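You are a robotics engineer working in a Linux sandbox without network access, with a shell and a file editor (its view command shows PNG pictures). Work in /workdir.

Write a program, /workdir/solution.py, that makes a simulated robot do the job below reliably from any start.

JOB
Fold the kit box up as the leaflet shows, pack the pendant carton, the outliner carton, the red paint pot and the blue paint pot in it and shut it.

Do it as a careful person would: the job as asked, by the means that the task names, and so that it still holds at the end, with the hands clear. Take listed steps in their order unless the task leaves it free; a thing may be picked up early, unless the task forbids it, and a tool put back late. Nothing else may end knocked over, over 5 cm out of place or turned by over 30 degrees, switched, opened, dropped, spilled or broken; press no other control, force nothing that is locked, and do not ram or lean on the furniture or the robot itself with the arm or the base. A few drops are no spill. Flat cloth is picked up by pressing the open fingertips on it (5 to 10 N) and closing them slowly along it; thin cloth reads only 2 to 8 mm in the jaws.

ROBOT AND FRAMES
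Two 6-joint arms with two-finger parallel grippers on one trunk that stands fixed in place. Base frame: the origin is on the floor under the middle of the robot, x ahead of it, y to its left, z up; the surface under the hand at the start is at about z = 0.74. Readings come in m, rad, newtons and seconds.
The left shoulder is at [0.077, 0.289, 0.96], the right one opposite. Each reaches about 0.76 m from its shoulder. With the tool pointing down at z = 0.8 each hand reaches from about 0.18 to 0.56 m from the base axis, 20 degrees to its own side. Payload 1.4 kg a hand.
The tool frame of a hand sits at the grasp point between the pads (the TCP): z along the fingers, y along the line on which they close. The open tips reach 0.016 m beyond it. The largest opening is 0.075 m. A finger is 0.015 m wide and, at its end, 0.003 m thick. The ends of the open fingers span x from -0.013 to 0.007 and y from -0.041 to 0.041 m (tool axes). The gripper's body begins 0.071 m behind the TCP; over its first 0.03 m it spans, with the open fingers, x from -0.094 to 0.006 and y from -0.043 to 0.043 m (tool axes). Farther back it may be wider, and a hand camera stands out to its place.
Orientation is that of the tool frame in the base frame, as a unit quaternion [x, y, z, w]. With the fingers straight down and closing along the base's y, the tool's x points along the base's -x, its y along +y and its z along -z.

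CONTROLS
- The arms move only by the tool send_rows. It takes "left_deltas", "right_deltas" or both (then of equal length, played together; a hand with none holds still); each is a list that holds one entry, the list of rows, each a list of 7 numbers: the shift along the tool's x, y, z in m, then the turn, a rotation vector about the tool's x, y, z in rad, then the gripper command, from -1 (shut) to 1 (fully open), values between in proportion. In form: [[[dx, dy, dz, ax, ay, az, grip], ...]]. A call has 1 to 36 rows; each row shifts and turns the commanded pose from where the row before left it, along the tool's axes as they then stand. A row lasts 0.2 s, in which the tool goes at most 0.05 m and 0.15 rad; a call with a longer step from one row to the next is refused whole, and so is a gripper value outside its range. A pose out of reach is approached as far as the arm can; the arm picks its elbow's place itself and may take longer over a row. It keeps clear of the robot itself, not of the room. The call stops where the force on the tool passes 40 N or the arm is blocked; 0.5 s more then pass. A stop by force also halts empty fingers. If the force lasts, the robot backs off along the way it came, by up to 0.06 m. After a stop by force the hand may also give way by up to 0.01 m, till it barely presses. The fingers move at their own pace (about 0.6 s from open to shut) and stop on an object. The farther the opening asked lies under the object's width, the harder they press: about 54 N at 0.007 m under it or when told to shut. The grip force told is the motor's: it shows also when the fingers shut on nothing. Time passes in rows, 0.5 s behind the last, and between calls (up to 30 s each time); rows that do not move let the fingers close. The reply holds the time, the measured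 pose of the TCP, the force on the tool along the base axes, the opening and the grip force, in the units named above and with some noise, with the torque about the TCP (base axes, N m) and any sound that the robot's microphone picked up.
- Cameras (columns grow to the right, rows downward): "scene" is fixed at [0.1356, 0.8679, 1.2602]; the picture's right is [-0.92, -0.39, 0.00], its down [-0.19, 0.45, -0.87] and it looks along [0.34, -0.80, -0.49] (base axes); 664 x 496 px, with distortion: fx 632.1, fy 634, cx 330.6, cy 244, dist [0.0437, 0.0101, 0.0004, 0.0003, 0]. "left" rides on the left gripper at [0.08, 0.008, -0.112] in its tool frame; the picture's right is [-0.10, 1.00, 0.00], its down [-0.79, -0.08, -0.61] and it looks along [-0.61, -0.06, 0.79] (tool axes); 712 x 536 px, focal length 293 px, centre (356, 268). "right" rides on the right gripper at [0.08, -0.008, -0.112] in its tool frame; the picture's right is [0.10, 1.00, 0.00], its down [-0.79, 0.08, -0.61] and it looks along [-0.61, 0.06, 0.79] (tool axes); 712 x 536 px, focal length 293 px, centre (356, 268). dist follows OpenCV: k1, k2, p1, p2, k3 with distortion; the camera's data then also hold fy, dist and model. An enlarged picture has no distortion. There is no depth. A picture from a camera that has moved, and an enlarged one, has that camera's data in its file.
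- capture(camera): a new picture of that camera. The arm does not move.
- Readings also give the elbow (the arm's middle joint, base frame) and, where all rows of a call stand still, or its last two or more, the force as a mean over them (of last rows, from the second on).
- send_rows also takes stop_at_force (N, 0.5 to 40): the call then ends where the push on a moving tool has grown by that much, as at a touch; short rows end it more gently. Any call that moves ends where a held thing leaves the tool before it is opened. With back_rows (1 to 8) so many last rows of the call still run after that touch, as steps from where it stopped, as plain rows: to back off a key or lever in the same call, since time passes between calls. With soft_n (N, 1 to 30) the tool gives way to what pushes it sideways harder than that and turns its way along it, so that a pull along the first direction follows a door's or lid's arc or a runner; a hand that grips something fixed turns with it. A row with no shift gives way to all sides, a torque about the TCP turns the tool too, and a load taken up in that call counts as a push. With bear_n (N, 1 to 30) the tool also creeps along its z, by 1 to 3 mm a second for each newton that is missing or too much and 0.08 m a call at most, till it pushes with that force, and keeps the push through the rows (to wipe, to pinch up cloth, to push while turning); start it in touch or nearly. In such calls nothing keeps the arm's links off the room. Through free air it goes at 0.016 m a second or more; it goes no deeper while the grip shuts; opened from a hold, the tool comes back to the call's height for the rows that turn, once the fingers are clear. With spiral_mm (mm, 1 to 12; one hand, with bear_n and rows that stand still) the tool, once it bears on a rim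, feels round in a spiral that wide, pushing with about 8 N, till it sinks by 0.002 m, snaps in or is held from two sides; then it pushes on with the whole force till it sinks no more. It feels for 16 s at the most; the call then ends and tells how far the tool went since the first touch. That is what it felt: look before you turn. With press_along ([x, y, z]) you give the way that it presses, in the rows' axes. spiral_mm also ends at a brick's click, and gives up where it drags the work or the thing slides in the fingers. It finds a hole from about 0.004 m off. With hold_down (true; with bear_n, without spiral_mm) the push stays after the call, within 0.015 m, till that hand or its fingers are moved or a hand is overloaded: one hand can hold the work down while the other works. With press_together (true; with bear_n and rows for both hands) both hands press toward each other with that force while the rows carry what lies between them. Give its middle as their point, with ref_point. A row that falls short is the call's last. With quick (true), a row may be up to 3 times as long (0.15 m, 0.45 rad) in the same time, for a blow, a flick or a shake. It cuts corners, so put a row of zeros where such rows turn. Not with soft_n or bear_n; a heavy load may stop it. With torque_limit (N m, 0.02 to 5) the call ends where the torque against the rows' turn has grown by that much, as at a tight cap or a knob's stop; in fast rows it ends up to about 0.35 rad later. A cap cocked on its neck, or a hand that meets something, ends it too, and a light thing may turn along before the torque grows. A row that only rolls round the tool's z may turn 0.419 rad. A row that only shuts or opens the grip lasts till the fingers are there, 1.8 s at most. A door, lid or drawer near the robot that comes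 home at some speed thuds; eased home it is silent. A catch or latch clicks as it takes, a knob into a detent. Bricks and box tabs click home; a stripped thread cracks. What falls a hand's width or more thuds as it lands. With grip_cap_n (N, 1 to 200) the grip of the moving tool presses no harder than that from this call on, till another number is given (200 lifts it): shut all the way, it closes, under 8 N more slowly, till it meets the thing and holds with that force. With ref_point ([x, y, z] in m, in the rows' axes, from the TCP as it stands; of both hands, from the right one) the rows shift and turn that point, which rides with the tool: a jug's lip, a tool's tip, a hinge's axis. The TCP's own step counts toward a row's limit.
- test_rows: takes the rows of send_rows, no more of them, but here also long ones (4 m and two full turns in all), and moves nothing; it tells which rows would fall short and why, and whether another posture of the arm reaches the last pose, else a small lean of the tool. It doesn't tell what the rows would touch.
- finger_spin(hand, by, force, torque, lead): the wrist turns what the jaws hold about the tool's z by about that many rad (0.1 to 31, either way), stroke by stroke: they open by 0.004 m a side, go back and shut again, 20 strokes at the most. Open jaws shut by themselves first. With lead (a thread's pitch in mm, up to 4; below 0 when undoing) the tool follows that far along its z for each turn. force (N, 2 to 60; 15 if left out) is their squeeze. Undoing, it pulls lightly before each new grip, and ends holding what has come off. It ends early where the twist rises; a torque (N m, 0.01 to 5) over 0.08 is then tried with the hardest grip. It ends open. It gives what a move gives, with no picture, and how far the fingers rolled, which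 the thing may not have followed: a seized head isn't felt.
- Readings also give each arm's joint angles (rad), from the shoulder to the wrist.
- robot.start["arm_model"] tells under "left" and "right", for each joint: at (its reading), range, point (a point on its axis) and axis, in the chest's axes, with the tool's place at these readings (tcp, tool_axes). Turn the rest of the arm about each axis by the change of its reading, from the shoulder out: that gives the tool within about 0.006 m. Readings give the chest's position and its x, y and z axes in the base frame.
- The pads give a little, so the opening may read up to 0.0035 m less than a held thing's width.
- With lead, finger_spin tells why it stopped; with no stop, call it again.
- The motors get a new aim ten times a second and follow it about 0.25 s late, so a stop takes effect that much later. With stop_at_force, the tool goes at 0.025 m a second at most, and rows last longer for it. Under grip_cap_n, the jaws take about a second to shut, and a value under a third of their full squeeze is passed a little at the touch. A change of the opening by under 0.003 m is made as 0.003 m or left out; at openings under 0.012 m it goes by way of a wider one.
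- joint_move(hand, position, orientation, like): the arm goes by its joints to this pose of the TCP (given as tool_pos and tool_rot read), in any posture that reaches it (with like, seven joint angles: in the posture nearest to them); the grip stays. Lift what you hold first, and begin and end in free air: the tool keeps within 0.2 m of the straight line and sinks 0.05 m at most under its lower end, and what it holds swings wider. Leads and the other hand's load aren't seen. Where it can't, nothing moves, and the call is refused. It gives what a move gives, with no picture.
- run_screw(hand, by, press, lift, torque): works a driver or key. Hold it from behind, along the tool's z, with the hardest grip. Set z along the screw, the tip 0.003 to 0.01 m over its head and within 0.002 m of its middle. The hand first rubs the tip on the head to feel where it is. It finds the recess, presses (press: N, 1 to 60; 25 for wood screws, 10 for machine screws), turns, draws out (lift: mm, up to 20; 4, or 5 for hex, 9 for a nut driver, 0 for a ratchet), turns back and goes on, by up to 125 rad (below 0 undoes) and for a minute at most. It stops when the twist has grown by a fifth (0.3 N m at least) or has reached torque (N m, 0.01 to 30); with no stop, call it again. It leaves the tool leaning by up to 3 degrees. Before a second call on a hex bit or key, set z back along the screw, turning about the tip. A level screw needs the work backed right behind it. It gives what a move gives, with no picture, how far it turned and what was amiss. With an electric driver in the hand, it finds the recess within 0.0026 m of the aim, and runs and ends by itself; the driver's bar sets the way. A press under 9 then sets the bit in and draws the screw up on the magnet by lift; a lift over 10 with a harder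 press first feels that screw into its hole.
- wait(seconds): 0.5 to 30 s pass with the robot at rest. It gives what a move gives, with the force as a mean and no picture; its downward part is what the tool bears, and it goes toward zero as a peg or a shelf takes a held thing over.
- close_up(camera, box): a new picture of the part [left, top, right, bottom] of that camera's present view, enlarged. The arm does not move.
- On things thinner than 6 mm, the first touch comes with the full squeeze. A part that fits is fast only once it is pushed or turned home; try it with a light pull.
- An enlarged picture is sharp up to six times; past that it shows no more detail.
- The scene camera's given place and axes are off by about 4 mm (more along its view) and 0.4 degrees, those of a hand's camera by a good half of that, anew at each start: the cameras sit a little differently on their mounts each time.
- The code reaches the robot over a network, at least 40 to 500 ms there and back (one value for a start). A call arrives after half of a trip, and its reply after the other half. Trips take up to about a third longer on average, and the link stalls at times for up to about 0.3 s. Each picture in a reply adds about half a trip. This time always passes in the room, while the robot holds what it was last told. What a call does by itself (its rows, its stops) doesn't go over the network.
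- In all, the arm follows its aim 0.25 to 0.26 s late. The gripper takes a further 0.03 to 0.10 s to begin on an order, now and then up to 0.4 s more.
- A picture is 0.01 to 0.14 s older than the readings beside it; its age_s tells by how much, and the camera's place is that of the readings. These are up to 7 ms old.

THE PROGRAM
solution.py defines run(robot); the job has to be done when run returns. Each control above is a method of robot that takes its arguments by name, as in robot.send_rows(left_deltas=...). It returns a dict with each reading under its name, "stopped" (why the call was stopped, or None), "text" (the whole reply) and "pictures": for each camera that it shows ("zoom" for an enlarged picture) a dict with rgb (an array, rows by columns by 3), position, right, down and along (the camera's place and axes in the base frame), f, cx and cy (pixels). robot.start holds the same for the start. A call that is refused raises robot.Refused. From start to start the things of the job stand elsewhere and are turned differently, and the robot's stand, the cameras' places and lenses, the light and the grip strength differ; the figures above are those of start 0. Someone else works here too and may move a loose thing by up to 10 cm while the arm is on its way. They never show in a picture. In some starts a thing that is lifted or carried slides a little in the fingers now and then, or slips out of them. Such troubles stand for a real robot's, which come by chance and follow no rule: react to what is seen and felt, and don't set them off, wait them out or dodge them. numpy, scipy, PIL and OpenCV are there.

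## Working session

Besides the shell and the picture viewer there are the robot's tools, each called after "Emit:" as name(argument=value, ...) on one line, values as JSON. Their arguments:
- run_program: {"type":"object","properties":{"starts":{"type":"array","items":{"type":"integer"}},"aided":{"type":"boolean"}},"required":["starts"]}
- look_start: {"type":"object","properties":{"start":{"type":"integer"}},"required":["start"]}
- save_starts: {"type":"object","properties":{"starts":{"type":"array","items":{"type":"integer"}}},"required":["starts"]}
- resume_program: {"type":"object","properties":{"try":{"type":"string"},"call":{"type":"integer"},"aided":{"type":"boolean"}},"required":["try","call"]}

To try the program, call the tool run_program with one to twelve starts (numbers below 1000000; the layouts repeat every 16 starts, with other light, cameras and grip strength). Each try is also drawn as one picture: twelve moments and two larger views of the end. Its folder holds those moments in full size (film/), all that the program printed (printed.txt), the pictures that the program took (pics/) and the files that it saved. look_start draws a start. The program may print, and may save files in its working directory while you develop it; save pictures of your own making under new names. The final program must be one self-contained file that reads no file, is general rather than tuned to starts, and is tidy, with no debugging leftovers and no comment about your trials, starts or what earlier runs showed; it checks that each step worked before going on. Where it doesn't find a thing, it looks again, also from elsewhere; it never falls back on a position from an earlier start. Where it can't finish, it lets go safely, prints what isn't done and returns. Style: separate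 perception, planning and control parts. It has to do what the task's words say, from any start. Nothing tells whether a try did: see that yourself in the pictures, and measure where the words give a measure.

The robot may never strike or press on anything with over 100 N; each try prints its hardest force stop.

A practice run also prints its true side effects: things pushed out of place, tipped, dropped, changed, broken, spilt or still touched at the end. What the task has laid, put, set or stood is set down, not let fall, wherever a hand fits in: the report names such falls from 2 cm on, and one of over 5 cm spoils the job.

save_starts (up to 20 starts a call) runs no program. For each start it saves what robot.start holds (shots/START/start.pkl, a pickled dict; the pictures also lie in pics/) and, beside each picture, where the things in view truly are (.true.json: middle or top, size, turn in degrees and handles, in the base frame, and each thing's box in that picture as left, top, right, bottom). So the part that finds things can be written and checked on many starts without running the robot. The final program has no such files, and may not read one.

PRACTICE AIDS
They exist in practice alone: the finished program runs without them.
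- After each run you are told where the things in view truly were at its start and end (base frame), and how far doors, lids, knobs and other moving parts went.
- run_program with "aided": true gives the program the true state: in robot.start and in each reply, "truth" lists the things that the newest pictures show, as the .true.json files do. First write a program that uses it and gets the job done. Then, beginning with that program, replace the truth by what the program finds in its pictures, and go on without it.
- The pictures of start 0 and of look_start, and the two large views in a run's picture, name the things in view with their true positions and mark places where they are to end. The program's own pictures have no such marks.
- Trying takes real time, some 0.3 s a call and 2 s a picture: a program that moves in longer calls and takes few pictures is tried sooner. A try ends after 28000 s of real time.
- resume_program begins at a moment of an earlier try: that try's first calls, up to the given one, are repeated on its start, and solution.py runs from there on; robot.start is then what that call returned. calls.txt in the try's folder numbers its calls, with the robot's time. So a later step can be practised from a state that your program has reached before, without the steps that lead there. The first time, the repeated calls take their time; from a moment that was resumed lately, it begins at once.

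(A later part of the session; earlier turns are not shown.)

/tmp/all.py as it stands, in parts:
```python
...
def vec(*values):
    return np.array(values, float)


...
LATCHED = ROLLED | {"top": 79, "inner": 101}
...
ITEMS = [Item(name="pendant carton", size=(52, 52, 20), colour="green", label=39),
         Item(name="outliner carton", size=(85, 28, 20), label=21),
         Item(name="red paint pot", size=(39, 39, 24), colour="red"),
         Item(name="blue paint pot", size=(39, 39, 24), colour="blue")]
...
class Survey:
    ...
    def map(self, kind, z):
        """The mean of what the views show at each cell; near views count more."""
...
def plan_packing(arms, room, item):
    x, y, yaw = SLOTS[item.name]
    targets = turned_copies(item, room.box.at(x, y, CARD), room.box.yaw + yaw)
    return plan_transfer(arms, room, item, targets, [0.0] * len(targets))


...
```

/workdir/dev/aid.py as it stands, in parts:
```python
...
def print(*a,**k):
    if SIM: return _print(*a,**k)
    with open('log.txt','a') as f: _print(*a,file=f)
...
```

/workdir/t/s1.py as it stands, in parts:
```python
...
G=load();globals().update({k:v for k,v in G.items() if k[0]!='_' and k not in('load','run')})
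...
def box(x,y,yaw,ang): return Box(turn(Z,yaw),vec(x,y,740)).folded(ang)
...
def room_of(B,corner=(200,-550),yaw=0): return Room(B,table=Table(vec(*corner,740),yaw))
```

```bash
cd /workdir; cat src/f_job.py dev/aid.py
```

```text
# ======================================================================================
# The job
# ======================================================================================

FOLDING_PLACE, ROLLING_PLACE, SHUTTING_PLACE = (372, 40, 0), (372, 125, 14), (372, 15, 0)


@dataclass
class Step:
    """A fold: how it is planned and done, and how far it has come."""
    what: str
    place: tuple  # where the box lies best for it
    plan: callable  # of the room
    do: callable  # of the plan; gives the angles that creases should have afterward
    creases: tuple  # those that may end at any angle
    wanted: float  # angle of the first of them that needs no further attempt
    least: float  # angle with which the job goes on after several attempts
    good: float = 0.45  # score of a plan that is good enough


class Job:
    def __init__(self, robot):
        self.rig = Rig(robot)
        self.room, self.arms = self.rig.room, self.rig.arms

    def take_stock(self):
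        rig, room, views = self.rig, self.room, []
        for _ in range(2):
            views += rig.survey()
            if rig.find_box(views):
                room.table = find_table(views)
                room.leaflet = room.table and find_leaflet(views, room.table)
            if room.leaflet and all([rig.find_item(views, item.name) for item in ITEMS]):
                break
        else:
            raise Trouble("blank, table, leaflet and items were not all found")
        for hand in list(rig.hands.values())[::-1]:
            rig.calibrate(hand)

    # --- Making room

    def move_item(self, name, plan_of, done):
        """Carries an item as planned till it is where it should be."""
        for _ in range(5):
            if done(self.room.items[name]):
                return
            plan = plan_of(self.room.items[name])
            if plan.score < -0.2:
                raise Trouble(f"no hand can move the {name}")
            try:
                Carrying(self.rig, plan).run()
            except Trouble as trouble:
                self.recover(trouble, 12)
                self.search(name)
        if not done(self.room.items[name]):
            raise Trouble(f"the {name} could not be put where it belongs")

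    def search(self, name):
        rig = self.rig
        self.room.items.pop(name, None)
        views = rig.survey()
        if not rig.find_item(views, name):
            views.append(rig.best_view(self.room.box.at(0, 0, 0), Tracker.PLACE))
            if not rig.find_item(views, name):
                raise Trouble(f"the {name} is nowhere to be seen")

    def in_the_way(self, item, boxes, gap):
        return min(item.distance(box.cloud() * (1, 1, 0) + (TABLE + 10) * Z).min() for box in boxes) < gap

    def set_aside(self, item, boxes, gap):
        later = [next(stations(self.room, *place), self.room.box) for place in (FOLDING_PLACE, ROLLING_PLACE, SHUTTING_PLACE)]
        self.move_item(item.name, lambda item: plan_clearing(self.arms, self.room, item, boxes + later),
                       lambda item: not self.in_the_way(item, boxes, gap))

    def move_box(self, target):
        for _ in range(6):
            if self.room.box.apart(target) < 14:
                return
            stage, _ = plan_stage(self.arms, replace(self.room, items={}), target)
            way = swept(self.room.box, stage)
            for item in list(self.room.items.values()):
                if item.origin[2] == TABLE and self.in_the_way(item, way[2:], 14):
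                    self.set_aside(item, way, 14)
            stage, plan = plan_stage(self.arms, self.room, target)
            slide_box(self.rig, plan)
            self.rig.inspect(stage)

    def arrange(self, step):
        """A plan for a step, after the box and the items were moved if they had to be."""
        room = self.room
        bare = replace(room, items={name: item for name, item in room.items.items() if item.origin[2] > TABLE})
        best, target = step.plan(bare).score, None
        if best < step.good and max(room.box.angles["side+"], room.box.angles["side-"]) > 50:
            for station in itertools.islice(stations(room, *step.place), 40):
                score = step.plan(replace(bare, box=station)).score
                if score > best + 0.05:
                    best, target = score, station
                if best >= step.good + 0.05:
                    break
        if target is not None:
            self.move_box(target)
        plan = step.plan(room)
        for gap in (30, 60, 90):
            for item in list(room.items.values()):
                if (item.origin[2] == TABLE and plan.score < step.good and self.in_the_way(item, [room.box], gap)
                        and step.plan(replace(room, items={})).score > plan.score + 0.1):
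                    self.set_aside(item, [room.box], gap)
                    plan = step.plan(room)
        if plan.score < 0:
            raise Trouble("the hands cannot get at the box")
        return plan

    # --- Folding

    def recover(self, trouble, play=MAX_OPENING):
        print("Trying again:", trouble)
        self.room.caution += 8 * ("would meet" in str(trouble))
        self.rig.withdraw(play)

    def look_over(self, expected, loose=()):
        for _ in range(3):
            try:
                return self.rig.inspect(expected, loose)
            except Trouble as trouble:
                self.recover(trouble)
        raise Trouble("the box is not to be seen as it should be")

    def carry_out(self, step):
        room = self.room
        room.caution = 0.0
        for room.attempt in range(8):
            try:
                expected = step.do(self.arrange(step))
            except Trouble as trouble:
                self.recover(trouble)
                expected = {}
            self.look_over(room.box.folded(expected), step.creases[:1] if expected is LATCHED else step.creases)
            if room.box.angles[step.creases[0]] >= np.interp(room.attempt, (0, 4), (step.wanted, step.least)):
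                room.attempt = 0
                return
        raise Trouble(f"{step.what} did not work")

    def levering(self, fold, place, wanted=None):
        """The steps that lift a panel off the table and, if an angle is wanted, push it far past square."""
        rig, name = self.rig, fold.name

        def plan_of(room):
            return plan_lever(self.arms, room, fold, rig.parked_spheres())

        steps = [Step(f"lifting the {name}", place, plan_of, lambda plan: {name: Levering(rig, plan).lift(37)}, (name,), 35, 30, 0.7)]
        if wanted:
            steps.append(Step(f"folding the {name}", place, plan_of, lambda plan: {name: Levering(rig, plan).push_over()},
                              (name,), wanted, wanted - 6, 0.7))
        return steps

    def pushing(self, what, place, plan_of, expected, wanted, least):
        def push(plan):
            Pushing(self.rig, plan).run()
            return expected

        return Step(what, place, lambda room: plan_of(self.arms, room), push, tuple(expected), wanted, least)

    def folding_steps(self):
        sides = [self.levering(Fold(name, 53, (0, -25, 25, -50, 50), 14, 27, 135, 7, 13), FOLDING_PLACE, 79) for name in ("side+", "side-")]
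        steps = sum(sorted(sides, key=lambda steps: -steps[0].plan(replace(self.room, items={})).score), [])
        steps += self.levering(Fold("inner", 49.7, (0, -12, 12), 4, 18, 95), FOLDING_PLACE)
        for name in ("back ear+", "back ear-", "front ear+", "front ear-"):
            steps.append(self.pushing(f"folding the {name}", FOLDING_PLACE, partial(plan_ear, name=name), {name: 90}, 86 if name[0] == "b" else 80, 70))
        steps.append(self.pushing("raising the front wall", ROLLING_PLACE, plan_raise, {"front": 44, "inner": 52}, 33, 25))
        steps.append(Step("latching the front wall", ROLLING_PLACE, lambda room: plan_latch(self.arms, room),
                          lambda plan: Latching(self.rig, plan).run(), ("front", "inner"), 84, 84))
        for name in ("wing+", "wing-"):
            steps += self.levering(Fold(name, 45, (230, 215, 245), 20, 34, 156, 7), SHUTTING_PLACE, 86)
        steps += self.levering(Fold("flap", 43, (0, -15, 15), 20, 30, 113, 0), SHUTTING_PLACE, 60)
        steps.append(self.pushing("raising the lid", SHUTTING_PLACE, plan_lift_lid, {"back": 36, "lid": 0}, 24, 15))
        return steps

    def shutting_step(self):
        def shut(plan):
            shut_lid(self.rig, plan)
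            return dict.fromkeys(LID_PARTS, 90)

        return Step("shutting the lid", SHUTTING_PLACE, lambda room: plan_shut(self.arms, room), shut, ("lid", "back"), 85, 83)

    # --- Packing

    def pack(self, name):
        def inside(item):
            return np.abs(self.room.box.local(item.corners())[:, :2]).max() < 66

        def plan_of(item):
            plan = plan_packing(self.arms, self.room, item)
            return plan if plan.score > 0 else plan_clearing(self.arms, self.room, item, [self.room.box])

        self.move_item(name, plan_of, inside)

    def tasks(self):
        """What is to be done, in order: pairs of words and an action."""
        tasks = [(step.what, partial(self.carry_out, step)) for step in self.folding_steps()]
        tasks.append(("placing the box", partial(self.arrange, self.shutting_step())))
        tasks += [(f"packing the {item.name}", partial(self.pack, item.name)) for item in ITEMS]
        return tasks + [("shutting the lid", partial(self.carry_out, self.shutting_step()))]


def run(robot):
    job, left = Job(robot), ["everything"]
    try:
        job.take_stock()
        tasks = job.tasks()
        for number, (_, action) in enumerate(tasks):
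            left = [what for what, _ in tasks[number:]]
            action()
        print("The box is folded, packed and shut.")
    except Trouble as trouble:
        print(f"Stopped: {trouble}. Not done: {', '.join(left)}.")
    try:
        job.rig.withdraw()
        for hand in job.rig.hands.values():
            job.rig.park(hand)
    except Trouble as trouble:
        print(f"The hands could not be parked: {trouble}.")


# ---- development harness ----
import pickle,time,traceback
np.set_printoptions(precision=1,suppress=True,linewidth=200)
NAMES={'right side':'side+','left side':'side-','right front ear':'front ear+','left front ear':'front ear-','right back ear':'back ear+','left back ear':'back ear-','front wall':'front','wall top':'top','inner wall':'inner','back wall':'back','lid':'lid','right lid wing':'wing+','left lid wing':'wing-','lid flap':'flap'}
SHORT=lambda n:''.join(w[0] for w in n.rstrip('+-').split())+n[-1] if n[-1] in '+-' else n
_print=print
def print(*a,**k):
    if SIM: return _print(*a,**k)
    with open('log.txt','a') as f: _print(*a,file=f)
KEEP=True;VERB=set();WATCH=[];UNTIL=None;SIM=False;NOW=['']
I=lambda v:np.round(v).astype(int)
class Spy:
    "counts calls, keeps truth, pictures and the state for resuming"
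    def __init__(s,robot,start=None):
        s.r=robot;s.start=start or robot.start;s.Refused=getattr(robot,'Refused',RuntimeError);s.n=0;s.time=0;s.things={};s.ang={};s.shots=[];s.marks={};s.rig=None;s.eat(robot.start);s.log=[];s.k=0
    def eat(s,r):
        s.fresh={}
        for t in r.get('truth',[]):
            s.things[t['name']]=t
            if 'now' in t: s.fresh[NAMES[t['name'][8:]]]=t['now']
        s.ang.update(s.fresh)
    def __getattr__(s,k):
        def f(**kw):
            r=getattr(s.r,k)(**kw);s.n+=1;s.time=r.get('time_s',0) or s.time
            if r.get('heard'): print('SOUND',s.n,r['heard'])
            if r.get('stopped'): print('STOP',s.n,r['stopped'][:90])
            if k in('capture','close_up'):
                s.eat(r);pic=dict(list(r['pictures'].values())[0]);pic['rgb']=cv2.imencode('.png',pic['rgb'])[1] if KEEP and k=='capture' and pic['rgb'] is not None else None
                s.shots.append(dict(n=s.n,cam=kw['camera'],pic=pic,truth=r.get('truth'),ang=dict(s.ang),fresh=dict(s.fresh),q={h:x.q for h,x in s.rig.hands.items()},ws={h:x.opening for h,x in s.rig.hands.items()},step=NOW[0]))
            return r
        return f
    def box(s):
        t=s.things['kit box'];return Box(turn(Z,t['yaw']),vec(t['centre'][0]*1e3,t['centre'][1]*1e3,740),{**dict.fromkeys(PANELS,0.),**s.ang})
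    def mark(s,name):
        g=s.rig;s.marks[name]=dict(n=s.n,task=name,order=s.order,ang=dict(s.ang),things=dict(s.things),room=pickle.dumps(plain(g.room)),tracker=(g.tracker.state,g.tracker.covariance),clicks=g.link.clicks,readings={k:v for k,v in g.link.readings.items() if k[:4] in('left','righ')},hands={h:{k:v for k,v in vars(x).items() if k not in('link','arm')} for h,x in g.hands.items()})
    def save(s): pickle.dump(dict(shots=s.shots,marks=s.marks,log=s.log,start={**s.start,'pictures':{c:{k:v for k,v in p.items() if k!='rgb'} for c,p in s.start['pictures'].items()}}),open('data.pkl','wb'))
def plain(o):
    if hasattr(o,'__dataclass_fields__'): return ('@',type(o).__name__,{k:plain(v) for k,v in vars(o).items()})
    if isinstance(o,dict): return {k:plain(v) for k,v in o.items()}
    return o
def unplain(o):
    if isinstance(o,tuple) and len(o)==3 and isinstance(o[0],str) and o[0]=='@': return globals()[o[1]](**{k:unplain(v) for k,v in o[2].items()})
    if isinstance(o,dict): return {k:unplain(v) for k,v in o.items()}
    return o
def restore(job,S):
    rig=job.rig;SPY.n=S['n'];SPY.ang=S['ang'];SPY.things=S['things'];vars(rig.room).update(vars(unplain(pickle.loads(S['room']))));rig.tracker.adopt(*S['tracker']);rig.link.clicks=S['clicks']
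    for h,d in S['hands'].items(): vars(rig.hands[h]).update(d)
def run(robot):
    global SPY
    S=globals().get('STATE');SPY=Spy(robot,S and S['start']);job=Job(SPY);SPY.rig=job.rig;t0=time.time()
    try:
        if S: restore(job,S);job.rig.link.readings.update(S['readings']);job.rig.link.readings.update(robot.start)
        else: job.take_stock();print('table',I(job.room.table.origin[:2]),job.room.table.yaw,*[n[:3]+str(I(i.origin[:2])) for n,i in job.room.items.items()])
        tasks=job.tasks();SPY.order=[w for w,_ in tasks]
        if S: tasks.sort(key=lambda t:S['order'].index(t[0]) if t[0] in S['order'] else SPY.order.index(t[0]));tasks=tasks[[w for w,_ in tasks].index(S['task']):];SPY.order=S['order']
        for what,action in tasks:
            SPY.mark(what);NOW[0]=what;print(f'== {what} (call {SPY.n}, t {SPY.time:.0f}, real {time.time()-t0:.0f})')
            if UNTIL and UNTIL in what: break
            action()
        else: print('DONE')
    except Trouble as e: print('TROUBLE',e)
    except Exception: print(traceback.format_exc())
    try:
        job.rig.withdraw()
        for h in job.rig.hands.values(): job.rig.park(h)
    except Exception as e: print('parking',e)
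    print('end call',SPY.n,'t %.0f'%SPY.time)
    if not SIM: SPY.save()
def zoom(P,half=130):
    cam=SPY.start['pictures']['scene'];d=np.array(P)/1e3-cam['position'];z=d@np.array(cam['along'])
    u=cam['f']*(d@np.array(cam['right']))/z+cam['cx'];v=cam['f']*(d@np.array(cam['down']))/z+cam['cy'];r=half/1e3*cam['f']/z
    u=np.clip(u,r,664-r);v=np.clip(v,r*.75,496-r*.75)
    SPY.close_up(camera='scene',box=[float(x) for x in(u-r,v-r*.747,u+r,v+r*.747)])
def hook(owner,name,before=None,after=None):
    g=globals();orig=g[name] if owner is None else getattr(owner,name)
    def f(*a,**k):
        if before: before(*a,**k)
        r=orig(*a,**k)
        if after: after(r,*a,**k)
        return r
    g.__setitem__(name,f) if owner is None else setattr(owner,name,f)
def desc(R):
    z=-R[:,2];L=exp_rot(np.cross(Z,z)/max(np.linalg.norm(np.cross(Z,z)),1e-9)*np.arccos(np.clip(z[2],-1,1)));Y0=L.T@R@DOWN.T
    return '(%.0f %.0f,%.0f)'%(np.degrees(np.arctan2(Y0[1,0],Y0[0,0])),*np.degrees(np.arcsin(z[:2])))
verb=lambda:any(v in NOW[0] for v in VERB)
def angles(B,names): return ' '.join(f"{SHORT(n)}={B.angles[n]:.0f}"+(f"/{SPY.fresh[n]:.0f}" if n in SPY.fresh else f"/({SPY.ang[n]:.0f})" if n in SPY.ang else '') for n in names)
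SHARES=[]
def _see0(T,view,radius=24): SPY.shots[-1].setdefault('see',[]).append(dict(before=(T.state,T.covariance),radius=radius)) if SPY.shots else 0
def _scan(T,views,loose): SPY.shots[-1].setdefault('scan',[]).append(dict(before=(T.state,T.covariance),n=len(views),loose=loose)) if SPY.shots else 0
hook(Tracker,'scan',_scan)
def _see1(r,T,view,*a,**k): SHARES.append('-' if r is None else '%.0f'%(r*100))
hook(Tracker,'see',_see0,_see1)
def _insp(r,rig,box,creases=()):
    B=rig.room.box;e=B.origin[:2]-SPY.box().origin[:2] if 'kit box' in SPY.things and SPY.fresh else ''
    print('  box',I(B.origin[:2]),I(B.yaw),I(e) if len(e) else '',angles(B,[n for n in CREASES if n in creases or abs(B.angles[n]-SPY.fresh.get(n,B.angles[n]))>5]),'|',*SHARES[-14:]);SHARES.clear()
hook(Rig,'inspect',None,_insp)
hook(Rig,'sight',None,lambda r,*a,**k:SHARES.append(SHARES.pop()+'[%.0f]'%np.linalg.norm(r)) if SHARES else 0)
def _lev(lv,*a): l=lv.lever;print('  lever',l.hand,I(lv.rig.room.box.local(l.foot)[:2]),l.side,l.lean,l.most,'%.2f'%l.score)
hook(Levering,'arrive',_lev)
TR=[]
def _land(lv,roll,inset): n=lv.lever.fold.name;TR[:]=['    %s i%.0f:'%(angles(lv.rig.room.box,[n]).split('=')[1],inset)]
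hook(Levering,'land',lambda *a:(PROBE.clear(),_land(*a)))
hook(Levering,'press',None,lambda r,lv,*a,**k:TR.append('%.0f/%.0f/%.0f'%(lv.hand.opening,lv.hand.squeeze,np.linalg.norm(lv.hand.link.readings[lv.hand.name+'_contact_force']))))
def _pr(r,lv,roll,*a,**k):
    if not PROBE: return
    h=lv.hand;t=lv.lever.tip(h.opening);TR[-1]='%.1f'%(h.where(t*(1,-1,1))[2]-h.where(t)[2]-h.opening*sind(roll))
PROBE=[]
hook(Levering,'press',None,_pr);hook(Levering,'probe',lambda *a:PROBE.append(1),lambda r,*a:(PROBE.clear(),TR.append('r%.1f'%r)))
hook(Levering,'bite',None,lambda r,lv,*a:TR.append('b%.0f/%.0f'%(lv.hand.opening,lv.hand.squeeze)))
hook(Levering,'leave',lambda *a:print(*TR))
hook(Rig,'withdraw',lambda *a:print('    withdraw',*TR) if TR else 0);hook(Levering,'leave',None,lambda *a:TR.clear())
def true_tool(rig,h,names=()):
    "tool pose in the box frame, from a picture"
    T=rig.tracker;keep=T.state,T.covariance;v=rig.view(h);B=T.box().folded({n:SPY.fresh[n] for n in names if n in SPY.fresh});T.expect(B,5,2)
    T.reset(T.ERRORS[h.name][Arm.LOCAL],GIVE*-h.arm.torques(h.q,h.force,h.tip),.02);st,_,met=T.fit(v,T.state,(24,16,10,6,4,3));p,R=h.arm.true_pose(v.q,st[T.ERRORS[h.name]]);B=T.box(st);T.adopt(*keep)
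    return B.local(p),B.R.T@R,B,met.mean() if len(met) else 0
def _press(r,lv,roll,*a,**k):
    if not verb(): return
    h=lv.hand;l=lv.lever;names=[n for n in CREASES if n in NOW[0]];p,R,B,m=true_tool(lv.rig,h,names);w=h.opening;out=lv.rig.room.box.R.T@l.out
    a,b=p+R@l.tip(w),p+R@(l.tip(w)*(1,-1,1));f=lv.rig.room.box.local(l.fold.foot(lv.rig.room.box,l.place,0));Rr=h.arm.true_pose(h.q-GIVE*h.arm.torques(h.q,h.force,h.tip))[1]
    print(f'    r{roll:.0f} read {np.degrees(np.arcsin(-l.side*Rr[2,1])):.1f} true {np.degrees(np.arcsin(-l.side*R[2,1])):.1f} w{w:.1f} f{h.squeeze:.1f} anchor out {(a-f)@out:.1f} z {a[2]:.1f} free out {(b-f)@out:.1f} z {b[2]:.1f} slid {(B.origin-lv.rig.room.box.origin)@l.out:.0f} F',I(h.link.readings[h.name+'_contact_force']),'%.0f%%'%(100*m),*['%.0f'%SPY.fresh.get(n,-99) for n in names])
hook(Levering,'press',None,_press)
def _push(pu,*a): p=pu.plan;print('  push',p.hand,'%.2f'%p.score,desc(p.path[1].R),desc(p.path[len(p.path)//2].R),*(['hold',I(pu.box.local(p.holder.p)[:2]),desc(p.holder.R)] if p.holder else []))
hook(Pushing,'hold_down',_push);hook(Pushing,'stop_with',_push)
def _step(r,pu,goal):
    if not verb(): return
    h=pu.hand;B=pu.box;zoom(h.where()-10*Z,120);W=WATCH or [n for n in CREASES if SPY.fresh.get(n,0)>3]
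    print('   ',I(B.local(goal.p)),'e',I(B.local(h.where())-B.local(goal.p+pu.shift)),'F',I(h.pushing()@B.R),'sl',I((pu.slid()@B.R)[:2]),I(B.local(SPY.box().origin)[:2]),' '.join(f"{SHORT(n)}={SPY.fresh[n]:.0f}" for n in W if n in SPY.fresh))
hook(Pushing,'step',None,_step)
hook(None,'slide_box',lambda rig,p:print('  slide',p.hand,'%.2f'%p.score,I(rig.room.box.local(p.path[1].p)),'by',I(p.path[-2].p-p.path[1].p)[:2]))
def _car(c): p=c.plan;print('  carry',p.item.name[:4],p.hand,'%.2f'%p.score,I(p.item.origin[:2]),desc(p.goal(p.item).R),'->',I(p.target.origin),desc(p.goal(p.target).R))
hook(Carrying,'run',_car)
def _item(r,view,item,*a):
    t=SPY.things.get(item.name);print('    seen',r and (I(r.origin-item.origin)[:2],I(r.yaw-item.yaw)),'w%.1f'%view.opening,*(['true',I(np.array(t['centre'])*1e3-item.origin-item.size[2]/2*Z),t['tilt']] if t else []))
hook(None,'measure_item',None,_item)
def _sq(r,la,cap):
    if not verb(): return
    h,o=la.hand,la.holder;B=la.box;zoom(B.at(0,-78,40),110);F=lambda x:I(-np.array(x.link.readings[x.name+'_contact_force'])@B.R)
    print('    cap',cap,'w%.1f S%.0f'%(h.opening,h.squeeze),'pin',I(B.local(h.where())),F(h),'oth',np.round(B.local(o.where()),1),I(o.force[2]),I(o.pushing()@B.R),F(o),'lag',I(np.linalg.norm(o.arm.pose(o.command)[0]-o.arm.pose(o.q)[0])),'box',I(B.local(SPY.box().origin)[:2]),' '.join(f"{SHORT(n)}={SPY.fresh[n]:.0f}" for n in('front','top','inner','side+','side-') if n in SPY.fresh))
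hook(Latching,'squeeze',None,_sq);hook(Latching,'pinch',None,lambda r,la:_sq(r,la,'pinched'))
hook(Latching,'press_home',lambda la:print('    press',desc(la.press.R)))
```

```bash
cd /workdir; cat src/c_perception.py
```

```text
# ======================================================================================
# Perception
# ======================================================================================

BEAM_FRONT, BEAM_TOP = 168.0, 858.0  # the beam that carries the arms
COARSE = 4  # pixels to one pixel of a coarse picture


def hand_hulls(opening):
    """Sets of points in the tool frame whose hulls cover what the camera sees of its own hand."""
    def section(side, height, back, thickness):
        return block_points((6, back), (side * opening / 2, side * (opening / 2 + thickness)), (TIP[2] - height,))

    sections = (0, -7, 3), (25, -28, 6), (48, -52, 15), (74, -88, 25)
    wide = opening / 2 + 24
    return ([np.vstack([section(side, *a), section(side, *b)]) for side in (1, -1) for a, b in zip(sections, sections[1:])]
            + [block_points((-94, 6), (-wide, wide), (-57, -70)), block_points((-94, 6), (-45, 45), (-70, -92)),
               block_points((-75, -8), (-34, 34), (-90, -150))])


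@dataclass
class Camera:
    eye: np.ndarray
    axes: np.ndarray
    focal: float
    centre: np.ndarray

    def local(self, points):
        return (points - self.eye) @ self.axes

    def project(self, points):
        local = self.local(points)
        return local[..., :2] / np.maximum(local[..., 2:], 12.0) * self.focal + self.centre

    def onto_level(self, pixels, z):
        rays = np.column_stack([(pixels - self.centre) / self.focal, np.ones(len(pixels))]) @ self.axes.T
        return self.eye + rays * (z - self.eye[2]) / np.minimum(rays[:, 2:], -1e-3)

    def canvas(self, shrink=1):
        return np.zeros((round(2 * self.centre[1] / shrink), round(2 * self.centre[0] / shrink)), np.uint8)

    def cover(self, hulls, shrink=1):
        """Mask of the pixels that the hulls of sets of points cover."""
        mask = self.canvas(shrink)
        for points in hulls:
            if self.local(points)[:, 2].max() > 20:
                cv2.fillConvexPoly(mask, cv2.convexHull(np.int32(self.project(points) / shrink)), 1)
        return mask


def look_up(image, pixels, outside=0.0):
    """The image's values at pixels (an array of rows of them)."""
    if not pixels.size:
        return np.zeros(pixels.shape[:-1] + image.shape[2:])
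    return cv2.remap(image, np.float32(pixels), None, cv2.INTER_LINEAR, borderValue=(outside,) * 3)


def brownness(rgb):
    red, green, blue = np.moveaxis(rgb, -1, 0)
    return np.minimum(red - blue, 1.9 * (green - blue)) / (red + blue + 12)


def free_pixels(camera, hulls):
    return np.float32(1 - cv2.dilate(camera.cover(hulls), np.ones((17, 17), np.uint8)))


def hulls_of_arm(arm, q, opening):
    p, R = arm.true_pose(q)
    cube = block_points(*[(-0.9, 0.9)] * 3)
    return ([p + hull @ R.T for hull in hand_hulls(opening)]
            + [middle + radius * cube for middle, radius in zip(*arm.spheres(q, opening)) if radius > 11])


class View:
    """A picture of a hand's camera, and what its colours tell."""

    def __init__(self, arm, opening, picture, obstacles=()):
        R = camera_axes(picture) @ arm.lens_turn.T
        self.arm, self.opening, self.q = arm, opening, arm.joints(np.array(picture["position"]) * 1e3 - R @ arm.lens, R)
        p, R = arm.true_pose(self.q)
        own = [p + hull @ R.T for hull in hand_hulls(opening)]
        beam = block_points(np.linspace(-100, BEAM_FRONT - 8, 4), np.linspace(-430, 430, 12), (775, BEAM_TOP))
        self.free = free_pixels(self.camera(), [*own, beam, *obstacles])
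        body = picture["rgb"][-110:-10, 290:420].mean((0, 1))  # the hand's body has no colour
        self.rgb = cv2.GaussianBlur(np.float32(picture["rgb"] * (body.mean() / body)), (0, 0), 0.7)
        self.light = np.log(self.rgb.min(-1) + 8)
        self.light -= np.median(self.light[self.free > 0])

    @cached_property
    def shows(self):
        """For some kinds of surface, an image that is 1 where they show and -1 elsewhere."""
        red, green, blue = np.moveaxis(self.rgb, -1, 0)
        brown = brownness(cv2.GaussianBlur(self.rgb, (0, 0), 1.5))
        kinds = {"card": (brown - 0.15) / 0.07,
                 "table": (np.maximum(-brown, brown - 0.11) - 0.04) / 0.04,
                 "red": ((red - np.maximum(green, blue)) / (red + 10) - 0.45) / 0.15,
                 "blue": ((blue - red) / (blue + 10) - 0.46) / 0.12,
                 "green": ((green - np.maximum(red, blue)) / (green + 30) - 0.18) / 0.2}
        return {kind: np.clip(image, -1, 1) * self.free for kind, image in kinds.items()} | {"light": self.light}

    @cached_property
    def flutes(self):
        red = self.rgb[..., 0]
        filled = cv2.morphologyEx(red, cv2.MORPH_CLOSE, np.ones((13, 13), np.uint8))
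        return cv2.GaussianBlur(np.maximum((filled - red) / (filled + 10) - 0.12, 0), (0, 0), 1.2) * self.free

    @cached_property
    def near_flutes(self):
        return cv2.dilate(cv2.GaussianBlur(self.flutes, (0, 0), 1.5), np.ones((5, 5), np.uint8))

    @cached_property
    def coarse_card(self):
        return cv2.resize(self.shows["card"], None, fx=1 / COARSE, fy=1 / COARSE, interpolation=cv2.INTER_AREA)

    def camera(self, errors=None):
        return Camera(*self.arm.camera_pose(self.q, errors), self.arm.focal, self.arm.centre)


# --- The box's edges as a camera sees them ---------------------------------------------

class Rims:
    """Points along the outlines of all panels, in the flat blank."""

    STEP = 4.0

    def __init__(self):
        rows = []
        for index, panel in enumerate(PANELS.values()):
            corners = np.array(panel.outline, float)
            for a, b in zip(corners, np.roll(corners, -1, 0)):
                count, along = max(int(np.linalg.norm(b - a) / self.STEP), 1), unit(b - a)
                rows += [(*a + (b - a) * k / count, along[1], -along[0], index, k > 0) for k in range(count)]
        rows = np.array(rows)
        self.points, self.outward, self.panel, self.straight = rows[:, :2], rows[:, 2:4], np.int32(rows[:, 4]), rows[:, 5] > 0
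        beyond = self.points + self.outward
        cut = ~np.any([inside_polygon(panel.outline, beyond) for panel in PANELS.values()], 0)
        self.fluted = cut & self.straight & (np.abs(self.outward[:, 0]) > 0.8)  # these cuts show the dark flutes
        self.starts = np.flatnonzero(np.diff(self.panel)) + 1
        self.low, self.high = (np.array([end(panel.outline, 0) for panel in PANELS.values()]) for end in (np.min, np.max))
        self.hangs_on = np.array([[name in family(crease) for crease in CREASES] for name in PANELS])[self.panel]

    def of(self, names):
        return self.hangs_on[:, [CREASES.index(name) for name in names]].any(1)


RIMS = Rims()


class Outline:
    """The rims of a box in a camera's picture."""

    def __init__(self, box, camera):
        self.box, self.camera = box, camera
        self.turns, self.shifts = (np.array(each) for each in zip(*box.frames().values()))
        R = self.turns[RIMS.panel]
        self.middle = apply(R[..., :2], RIMS.points) + self.shifts[RIMS.panel]
        self.outward, self.normal = apply(R[..., :2], RIMS.outward), R[..., 2]
        self.toward = unit(camera.eye - self.middle)
        self.facing = (self.toward * self.outward).sum(1)

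    def mask(self, shrink):
        mask = self.camera.canvas(shrink)
        for face in (CARD / 2, -CARD / 2):
            pixels = np.clip(self.camera.project(self.middle + face * self.normal), -9e3, 9e3)
            for polygon in np.split(np.int32(((pixels + 0.5) / shrink - 0.5) * 16), RIMS.starts):
                cv2.fillPoly(mask, [polygon], 1, shift=4)
        return mask

    def marks(self, points, chosen):
        """For chosen points: index, place, pixel, outward normal in the picture, pixels a mm along the rim."""
        index = np.flatnonzero(chosen & (self.camera.local(points)[:, 2] > 40))
        points, project = points[index], self.camera.project
        pixels = project(points)
        along = project(points + np.cross(self.normal[index], self.outward[index])) - pixels
        normals = unit(along[:, ::-1] * (1, -1) + 1e-9)
        normals *= np.sign(((pixels - project(self.middle[index] - 3 * self.outward[index])) * normals).sum(1))[:, None]
        return index, points, pixels, normals, along

    def borders(self):
        """Marks on the rims that border on the background."""
        side = -np.sign((self.toward * self.normal).sum(1) * self.facing)
        marks = self.marks(self.middle + CARD / 2 * side[:, None] * self.normal, RIMS.straight)
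        beyond = (marks[2][:, None] + vec(4, 8)[:, None] * marks[3][:, None] - 0.5) / 2
        clear = look_up(np.float32(self.mask(2)), beyond, 1.0).max(1) < 0.5
        return [each[clear] for each in marks]

    def flutes(self):
        """Marks on the fluted cuts that show."""
        marks = self.marks(self.middle, RIMS.fluted & (self.facing > 0.3))
        point = (marks[1][None] + 0.6 * self.outward[marks[0]] - self.shifts[:, None]) @ self.turns
        eye = (self.camera.eye - self.shifts)[:, None] @ self.turns
        crossed = point[..., 2] * eye[..., 2] < 0
        hit = (point + (eye - point) * (point[..., 2] / np.where(crossed, point[..., 2] - eye[..., 2], 1))[..., None])[..., :2]
        blocked = crossed & (hit > RIMS.low[:, None] - 1).all(-1) & (hit < RIMS.high[:, None] + 1).all(-1)
        blocked[RIMS.panel[marks[0]], np.arange(len(marks[0]))] = False
        return [each[~blocked.any(0)] for each in marks]


def sweep_across(image, pixels, normals, along, offsets):
    """The image's values across rims, each averaged over a flute's period along its rim."""
    across = pixels[:, None] + offsets[:, None] * normals[:, None]
    return np.mean([look_up(image, across + step * along[:, None]) for step in (-2.8, -0.9, 0.9, 2.8)], 0)


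def strongest(strength, offsets, radius):
    """For each row, the offset of the peak and its height. Near peaks are preferred."""
    rows = np.arange(len(strength))[:, None]
    peak = np.argmax(strength * np.exp(-0.5 * (offsets / radius) ** 2), 1)[:, None]
    near = np.clip(peak + np.arange(-3, 4), 0, len(offsets) - 1)
    weights = np.maximum(strength[rows, near] - 0.5 * strength[rows, peak], 0) + 1e-9
    return (offsets[near] * weights).sum(1) / weights.sum(1), strength[rows, peak][:, 0]


def find_borders(view, marks, radius):
    """How far along their normals the card ends; nan where it doesn't."""
    offsets = np.arange(-radius - 3, radius + 3.1, 0.5)
    brown = brownness(sweep_across(view.rgb, *marks[2:], offsets))
    free = sweep_across(view.free, *marks[2:], offsets) > 0.99
    fall = (brown[:, :-6] - brown[:, 6:]) * ((brown[:, :-6] > 0.14) & (brown[:, 6:] < 0.17) & free[:, :-6] & free[:, 6:])
    offset, strength = strongest(fall, offsets[3:-3], radius)
    return np.where(strength > 0.1, offset, np.nan)


def find_flutes(view, marks, radius):
    offsets = np.arange(-radius, radius + 0.1, 0.5)
    offset, strength = strongest(sweep_across(view.flutes, *marks[2:], offsets), offsets, radius)
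    return np.where(strength > 0.05, offset, np.nan)


def in_sight(free, marks):
    seen = look_up(free, marks[2][:, None] + vec(-1, 1)[:, None] * marks[3][:, None]).min(1) > 0.99
    return [each[seen] for each in marks]


def agreement(view, box, camera):
    """How well a box explains a picture, roughly in mm^2."""
    outline = Outline(box, camera)
    pixel = COARSE * np.linalg.norm(camera.eye - box.origin) / camera.focal
    marks = in_sight(view.free, outline.flutes())
    dark = look_up(view.near_flutes, marks[2][None])[0]
    return (outline.mask(COARSE) * view.coarse_card).sum() * pixel ** 2 + 30 * np.clip((dark - 0.04) / 0.04, -1, 1).sum()


def find_fingertips(view):
    """Pairs of a point of the tool and its pixel, for those open fingertips that stand out clearly."""
    camera, (p, R) = view.camera(), view.arm.true_pose(view.q)
    light, found = np.log(view.rgb.mean(-1) + 8), []
    shifts = np.stack(np.meshgrid(*[np.arange(-14, 14.1, 0.25)] * 2), -1)
    for side in (1, -1) if view.opening > 30 else ():
        def pixel(thickness, height, x=6.0):
            return camera.project(p + R @ (TIP + vec(x, side * (view.opening / 2 + thickness), -height)))

        def contrast(marks, outward):
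            return np.mean([np.minimum(look_up(light, mark + shifts + outward) - look_up(light, mark + shifts - outward), 0.9)
                            for mark in marks], 0)

        across = unit(pixel(1, 0) - pixel(0, 0))
        heights = (3, 5, 7, 9, 11)
        edges = np.array([contrast([pixel(0, 0, x) for x in (3, 1, -1, -3, -5)], -across),
                          contrast([pixel(3 + 0.12 * height, height) for height in heights], across),
                          contrast([pixel(thickness, 0) for thickness in (1, 1.5, 2)], vec(0, -1))])
        best = np.argmax(np.maximum(edges, 0).prod(0))
        if edges.reshape(3, -1)[:, best].min() > 0.15:
            found.append((TIP + vec(6, side * (view.opening / 2 + 1.5), 0), pixel(1.5, 0) + shifts.reshape(-1, 2)[best]))
    return found


class Tracker:
    """Kalman filter over the box's place, the angles of its creases and the errors of both arms."""

    PLACE, ANGLES = np.arange(3), 3 + np.arange(len(CREASES))
    ERRORS = {name: 3 + len(CREASES) + i * len(Arm.ERROR_SPREAD) + np.arange(len(Arm.ERROR_SPREAD)) for i, name in enumerate(HANDS)}
    ENOUGH = 0.6  # share of the outline that a picture has to confirm
    RADII = 45, 32, 24, 16, 10, 8, 6, 5, 4, 3  # pixels within which edges are sought

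    def __init__(self, arms):
        self.arms = arms
        spread = np.r_[np.ones(3), np.full(len(CREASES), 0.2), Arm.ERROR_SPREAD, Arm.ERROR_SPREAD]
        self.state, self.covariance = np.zeros(len(spread)), np.diag(spread ** 2)
        for name, arm in arms.items():  # the readings are about right in front of each shoulder
            place = vec(350, -300, 850) * arm.mirror
            q = arm.joints(place, DOWN)
            slopes = np.zeros((3, len(spread)))
            slopes[:, self.ERRORS[name]] = self.camera_slopes(lambda errors: arm.true_pose(q, errors), arm.errors)[:3]
            self.adopt(*self.solve(self.state, slopes, place - 3 * Z - arm.true_pose(q)[0], 1 / vec(3, 3, 8) ** 2))

    def adopt(self, state, covariance):
        self.state, self.covariance = state, covariance
        for name, arm in self.arms.items():
            arm.errors = state[self.ERRORS[name]]

    def box(self, state=None):
        state = self.state if state is None else state
        return Box(turn(Z, state[2]), vec(*state[:2], TABLE), dict(zip(["base"] + CREASES, [0.0, *state[self.ANGLES]])))

    def angles(self, names):
        return self.ANGLES[[CREASES.index(name) for name in names]]

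    def reset(self, index, values, spread):
        state, covariance = self.state.copy(), self.covariance.copy()
        covariance[index], covariance[:, index] = 0, 0
        state[index], covariance[index, index] = values, np.square(spread)
        self.adopt(state, covariance)

    def forget_posture(self, hand):
        self.reset(self.ERRORS[hand][Arm.LOCAL], 0, Arm.ERROR_SPREAD[Arm.LOCAL])

    def expect(self, box, shift=8.0, swivel=3.0):
        """The box has been handled, and should now be like this."""
        angles = np.array([box.angles[name] for name in CREASES])
        self.reset(self.PLACE, (*box.origin[:2], box.yaw), (shift, shift, swivel))
        fixed = np.isin(CREASES, list(LATCHED)) & box.latched
        self.reset(self.ANGLES, angles, np.where(fixed, 0.4, np.interp(angles, (4, 20), (0.4, max(swivel, 3.0)))))

    @staticmethod
    def camera_slopes(pose, errors):
        """How a pose shifts and turns with each of the arm's errors."""
        p, R = pose(errors + np.vstack([np.zeros(len(errors)), np.diag(Arm.ERROR_SPREAD * 1e-3)]))
        return (np.column_stack([p[1:] - p[0], log_rot(R[1:] @ R[0].T)]) / (Arm.ERROR_SPREAD[:, None] * 1e-3)).T

    def solve(self, state, slopes, misses, weights):
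        """The state and its covariance after measurements that miss their values at this state."""
        inverse = np.linalg.inv(self.covariance)
        covariance = np.linalg.inv(inverse + slopes.T @ (slopes * weights[:, None]))
        return state + covariance @ (slopes.T @ (weights * misses) + inverse @ (self.state - state)), covariance

    def slopes(self, outline, marks, hand, camera_slopes):
        """How the marks move along their normals with each part of the state, and how far they may be off."""
        index, points, _, normals, _ = marks
        camera, box = outline.camera, outline.box
        local = camera.local(points)
        scale = camera.focal / local[:, 2]
        pull = np.column_stack([normals, -(normals * local[:, :2]).sum(1) / local[:, 2]]) * scale[:, None] @ camera.axes.T
        moment = np.cross(points, pull)
        pivots, axes = box.hinges()
        slopes = np.zeros((len(index), len(self.state)))
        slopes[:, :2] = pull[:, :2]
        slopes[:, 2] = np.radians(moment[:, 2] - np.cross(box.origin, pull)[:, 2])
        slopes[:, self.ANGLES] = np.radians(moment @ axes.T - pull @ np.cross(axes, pivots).T) * RIMS.hangs_on[index]
        slopes[:, self.ERRORS[hand]] = -np.column_stack([pull, moment - np.cross(camera.eye, pull)]) @ camera_slopes
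        return slopes, 0.8 + 0.7 * scale

    def fit(self, view, state, radii, ignored=()):
        """Fits the state to a picture, searching ever closer. Also tells for each mark on the outline if it was met."""
        hand, covariance = view.arm.name, self.covariance
        for radius in radii:
            errors = state[self.ERRORS[hand]]
            outline = Outline(self.box(state), view.camera(errors))
            camera_slopes = self.camera_slopes(lambda e: view.arm.camera_pose(view.q, e), errors)
            parts = []
            for marks, find, doubt in ((outline.borders(), find_borders, 1.0), (outline.flutes(), find_flutes, 2.5)):
                marks = in_sight(view.free, [each[~RIMS.of(ignored)[marks[0]]] for each in marks])
                if len(marks[0]) and (find is find_borders or radius <= 8):
                    slopes, noise = self.slopes(outline, marks, hand, camera_slopes)
                    parts.append((slopes, doubt * noise, find(view, marks, radius), np.full(len(noise), find is find_borders)))
            if not parts:
                return state, covariance, np.zeros(0, bool)
            slopes, noise, misses, border = (np.concatenate(each) for each in zip(*parts))
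            found, misses, better = ~np.isnan(misses), np.nan_to_num(misses), state
            for width in (1.0, 0.5, 0.25, 0.25):
                left = misses - slopes @ (better - state)
                weights = found / (1 + (left / (width * radius + 0.5)) ** 2) ** 2 / (noise * max(radius / 4, 1)) ** 2
                better, covariance = self.solve(state, slopes, misses, weights)
            state = better
        return state, covariance, (found & (np.abs(left) < noise))[border]

    def see_fingertips(self, views):
        """Tells where the camera sits on the hand, from views with fully open jaws."""
        arm, sightings = views[0].arm, [each for view in views for each in find_fingertips(view)]
        for side in (1, -1):
            points, pixels = (np.array([each[i] for each in sightings if each[0][1] * side > 0]) for i in (0, 1))
            agreeing = [np.linalg.norm(pixels - pixel, axis=1) < 1.5 for pixel in pixels]
            if max(map(sum, agreeing), default=0) < 2:
                continue
            chosen = max(agreeing, key=sum)
            errors = arm.errors + np.vstack([0 * arm.errors, np.diag(Arm.ERROR_SPREAD * 1e-3)])
            seen = np.array([Camera(*arm.lens_pose(each), arm.focal, arm.centre).project(points[chosen].mean(0)) for each in errors])
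            slopes = np.zeros((2, len(self.state)))
            slopes[:, self.ERRORS[arm.name]] = (seen[1:] - seen[0]).T / (Arm.ERROR_SPREAD * 1e-3)
            self.adopt(*self.solve(self.state, slopes, pixels[chosen].mean(0) - seen[0], np.full(2, 3.0)))

    def scan(self, views, loose):
        """Sets creases that may have any angle to those that explain the pictures best."""
        fitted = []
        for view in views:
            self.forget_posture(view.arm.name)
            state = self.fit(view, self.state, self.RADII[:-3], loose)[0]
            fitted.append((view, self.box(state), view.camera(state[self.ERRORS[view.arm.name]])))
        angles = {name: self.box().angles[name] for name in loose}

        def worth(name, angle):
            return (sum(agreement(view, box.folded(angles | {name: angle}), camera) for view, box, camera in fitted)
                    - 5 * min(abs(angle - self.box().angles[name]), 35))

        for name in (*loose, *loose[-2::-1]):
            angles[name] = max(np.r_[angles[name], 0:97:6], key=partial(worth, name))
        self.reset(self.angles(loose), list(angles.values()), 7.0)

    def see(self, view, radius=24):
        """Takes a picture in, if the box can be fitted to it. Gives the share of the box's outline that was met,
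        or None if too little of it is in sight."""
        self.forget_posture(view.arm.name)
        state, covariance, met = self.fit(view, self.state, [each for each in self.RADII if each <= radius])
        share = met.mean() if len(met) >= 40 else None
        if share and share >= self.ENOUGH:
            self.adopt(state, covariance)
        return share

    def foresee(self, hand, q, free, wanted):
        """How unsure the wanted parts of the state would be after a picture from these joint angles."""
        arm = self.arms[hand]
        outline = Outline(self.box(), Camera(*arm.camera_pose(q), arm.focal, arm.centre))
        camera_slopes = self.camera_slopes(lambda errors: arm.camera_pose(q, errors), arm.errors)
        information = np.linalg.inv(self.covariance)
        for marks, doubt in ((outline.borders(), 1.0), (outline.flutes(), 4.0)):
            slopes, noise = self.slopes(outline, in_sight(free, marks), hand, camera_slopes)
            information += slopes.T @ (slopes / (doubt * noise[:, None]) ** 2)
        return np.linalg.slogdet(np.linalg.inv(information)[np.ix_(wanted, wanted)])[1]


# --- Finding things in maps of the table -----------------------------------------------

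class Survey:
    """Maps of level planes, made of some views."""

    def __init__(self, views, middle=(450, 0), half=(550, 800), cell=5.0):
        self.views, self.cell = views, cell
        self.grid = np.stack(np.meshgrid(*(m + np.arange(-h, h, cell) for m, h in zip(middle, half)), indexing="ij"), -1)

    def points(self, z):
        return np.dstack([self.grid, np.full(self.grid.shape[:2], z)])

    def map(self, kind, z):
        """The mean of what the views show at each cell; near views count more."""
        points, total, weight = self.points(z), 0.0, 1e-6
        for view in self.views:
            camera = view.camera()
            pixels, local = camera.project(points), camera.local(points)
            seen = (look_up(view.free, pixels) > 0.99) * (local[..., 2] > 40) * (400 / np.linalg.norm(local, axis=-1)) ** 3
            total, weight = total + seen * look_up(view.shows[kind], pixels), weight + seen
        return np.float32(total / weight)

    def match(self, parts, yaws, allowed=True):
        """The origin and yaw at which a pattern scores best, and its score. A part of the pattern is a map and
        points (x, y); it scores the map's mean over them."""
        reach = int(max(np.linalg.norm(points[:, :2], axis=1).max() for _, points in parts) / self.cell) + 2
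        best = (-np.inf, None, 0.0)
        for yaw in yaws:
            total = np.where(allowed, 0.0, -9.0)
            for image, points in parts:
                pattern = np.zeros((2 * reach + 1,) * 2, np.float32)
                cells = np.int32(np.round(points[:, :2] @ turn(Z, yaw)[:2, :2].T / self.cell)) + reach
                np.add.at(pattern, tuple(cells.T), 1 / len(points))
                total = total + cv2.filter2D(image, -1, pattern, borderType=cv2.BORDER_CONSTANT)
            if total.max() > best[0]:
                best = (total.max(), vec(*self.grid.reshape(-1, 2)[total.argmax()], TABLE), yaw)
        return best[1], best[2], best[0]


def patch(x0, x1, y0, y1, step=4.0):
    return block_points(np.arange(x0 + step / 2, x1, step), np.arange(y0 + step / 2, y1, step), (0,))


def find_table(views):
    survey = Survey(views)
    top = survey.map("table", TABLE)
    inside = np.vstack([patch(0, 25, 0, 900), patch(0, 400, 0, 25)])
    outside = np.vstack([patch(-25, 0, -25, 900), patch(0, 400, -25, 0)])
    origin, yaw, score = survey.match([(top, inside), (-top, outside)], np.arange(-70, 71, 2))
    return Table(origin, yaw) if score > 0.5 else None


def find_leaflet(views, table):
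    survey, half = Survey(views), Leaflet.WIDTH / 2
    top = survey.map("table", TABLE)
    ends = np.vstack([patch(-10, 10, y, y + 25) for y in (half + 5, -half - 30)])
    parts = [(-top, patch(0, 15, -half, half)), (top, patch(-15, 0, -half, half)), (top / 2, ends)]
    origin, yaw, score = survey.match(parts, table.yaw + np.arange(-50, 51, 2), table.support(survey.points(TABLE)) > 150)
    return Leaflet(origin, yaw) if score > 1.0 else None


def locate_box(views, box):
    """Searches the whole table for a box that is folded like this one."""
    survey, points = Survey(views), box.moved(0, 0, 0).cloud()
    levels = 25 * np.round((points[:, 2] - TABLE) / 25)
    parts = [(survey.map("card", TABLE + level) * np.float32(np.mean(levels == level)), points[levels == level])
             for level in set(levels)]
    origin, yaw, score = survey.match(parts, np.arange(-180, 180, 4))
    return box.moved(*origin[:2], yaw) if score > 0.25 else None


def item_pattern(survey, item, z, band):
    """The rim of the label or lid of an item that stands at height z, inside and outside."""
    (length, width, height), grid = item.size, patch(-60, 60, -60, 60, survey.cell / 2)
    if item.label:
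        shift = (width - item.label) / 2 * bool(item.colour)
        beyond = (np.abs(grid[:, :2] - (0, shift)) - (length / 2, item.label / 2)).max(1)
        image = survey.map("light", z + height)
    else:
        beyond = np.linalg.norm(grid, axis=1) - length / 2
        image = survey.map(item.colour, z + height - 3) / 2
    parts = [(image, grid[(beyond < 0) & (beyond > -band)]), (-image, grid[(beyond > 0) & (beyond < band)])]
    if item.label and item.colour:
        stripe = patch(-length / 2, length / 2, -width / 2, width / 2 - item.label, survey.cell / 2)
        parts.append((survey.map(item.colour, z + height) * 0.3, stripe))
    return parts


def measure_item(view, item, doubt=15):
    """The item's exact place, if the view shows it about where it is thought to be."""
    survey = Survey([view], item.origin[:2], (doubt + 56,) * 2, 1.0)
    near = np.linalg.norm(survey.grid - item.origin[:2], axis=-1) < doubt
    yaws = item.yaw + np.arange(-16, 17, 2) if item.label else [0]
    origin, yaw, score = survey.match(item_pattern(survey, item, item.origin[2], 3), yaws, near)
    return replace(item, origin=vec(*origin[:2], item.origin[2]), yaw=yaw) if score > 0.4 else None


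def find_item(views, item, possible):
    """Searches the places that are possible."""
    survey = Survey(views, (430, 0), (350, 600), 3.0)
    yaws = range(-180, 180, 10) if item.label else [0]
    origin, yaw, score = survey.match(item_pattern(survey, item, TABLE, 7), yaws, possible(survey.points(TABLE)))
    return replace(item, origin=origin, yaw=yaw) if score > 0.3 else None
```

```bash
cd /workdir/t; cat > p8.py <<'E'
from s1 import *
T={'side+':89,'side-':89,'back ear+':90,'back ear-':90,'front ear+':88,'front ear-':88}
L=T|LATCHED|{'wing+':94,'wing-':94,'flap':68}
N=[i.name for i in ITEMS]
LAY={'B':((-33,34,0),(33,24,90),(-43,-28,0),(2,-32,0)),
'D':((-33,25,0),(0,-33,0),(24,8,0),(32,52,0)),
'D2':((-33,25,0),(0,-32,0),(32,52,0),(24,9,0)),
'D2m':((33,25,0),(0,-32,0),(-32,52,0),(-24,9,0)),
'Bm':((33,34,0),(-33,24,90),(43,-28,0),(-2,-32,0))}
def f(c):
  k,pl,P=c;G['SLOTS'].update(zip(N,LAY[k]));R=room_of(box(*pl,L|{'back':35}));out=[]
  for it,(x,y,yaw) in zip(ITEMS,P):
    it=replace(it,origin=vec(x,y,740),yaw=yaw);R.items[it.name]=it
  for it in list(R.items.values()):
    p=plan_packing(A,R,it);out.append('%.2f'%p.score)
    if p.target: R.items[it.name]=p.target
  return ' '.join(out)
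Ps=[((390,-300,20),(270,-280,20),(330,-240,0),(480,-300,0)),((390,-300,50),(300,-230,80),(330,-340,0),(480,-300,0)),((390,-300,70),(470,-220,130),(330,-340,0),(560,-200,0))]
for pl in((372,15,0),(372,40,12)):
  for k in LAY:
    with Pool(2) as p: print(pl,k,' | '.join(p.map(f,[(k,pl,P) for P in Ps])))
E
time python3 p8.py
```

```text
(372, 15, 0) B 0.39 -0.50 0.72 0.66 | 0.39 0.96 0.72 0.66 | 0.39 0.96 0.72 0.66
(372, 15, 0) D 0.91 -0.09 0.60 0.11 | 0.91 0.85 0.60 0.11 | 0.91 0.85 0.60 0.11
(372, 15, 0) D2 0.91 -0.01 0.11 0.50 | 0.91 0.74 0.11 0.50 | 0.91 0.74 0.11 0.50
(372, 15, 0) D2m 0.77 -0.01 0.44 0.17 | 0.77 0.79 0.44 0.17 | 0.77 0.79 0.44 0.17
(372, 15, 0) Bm 0.29 -0.27 0.58 0.65 | 0.29 0.96 0.58 0.65 | 0.29 0.96 0.58 0.65
(372, 40, 12) B 0.41 -0.13 0.75 0.66 | 0.41 0.96 0.75 0.66 | 0.41 0.96 0.75 0.66
(372, 40, 12) D 0.93 -0.08 0.62 0.15 | 0.93 0.88 0.62 0.15 | 0.93 0.88 0.62 0.15
(372, 40, 12) D2 0.93 -0.01 0.15 0.52 | 0.93 0.77 0.15 0.52 | 0.93 0.77 0.15 0.52
(372, 40, 12) D2m 0.80 -0.01 0.48 0.14 | 0.80 0.81 0.48 0.14 | 0.80 0.81 0.48 0.14
(372, 40, 12) Bm 0.29 -0.25 0.61 0.64 | 0.29 0.96 0.61 0.64 | 0.29 0.96 0.61 0.64
real	0m5.770s
user	0m8.714s
sys	0m0.190s
```

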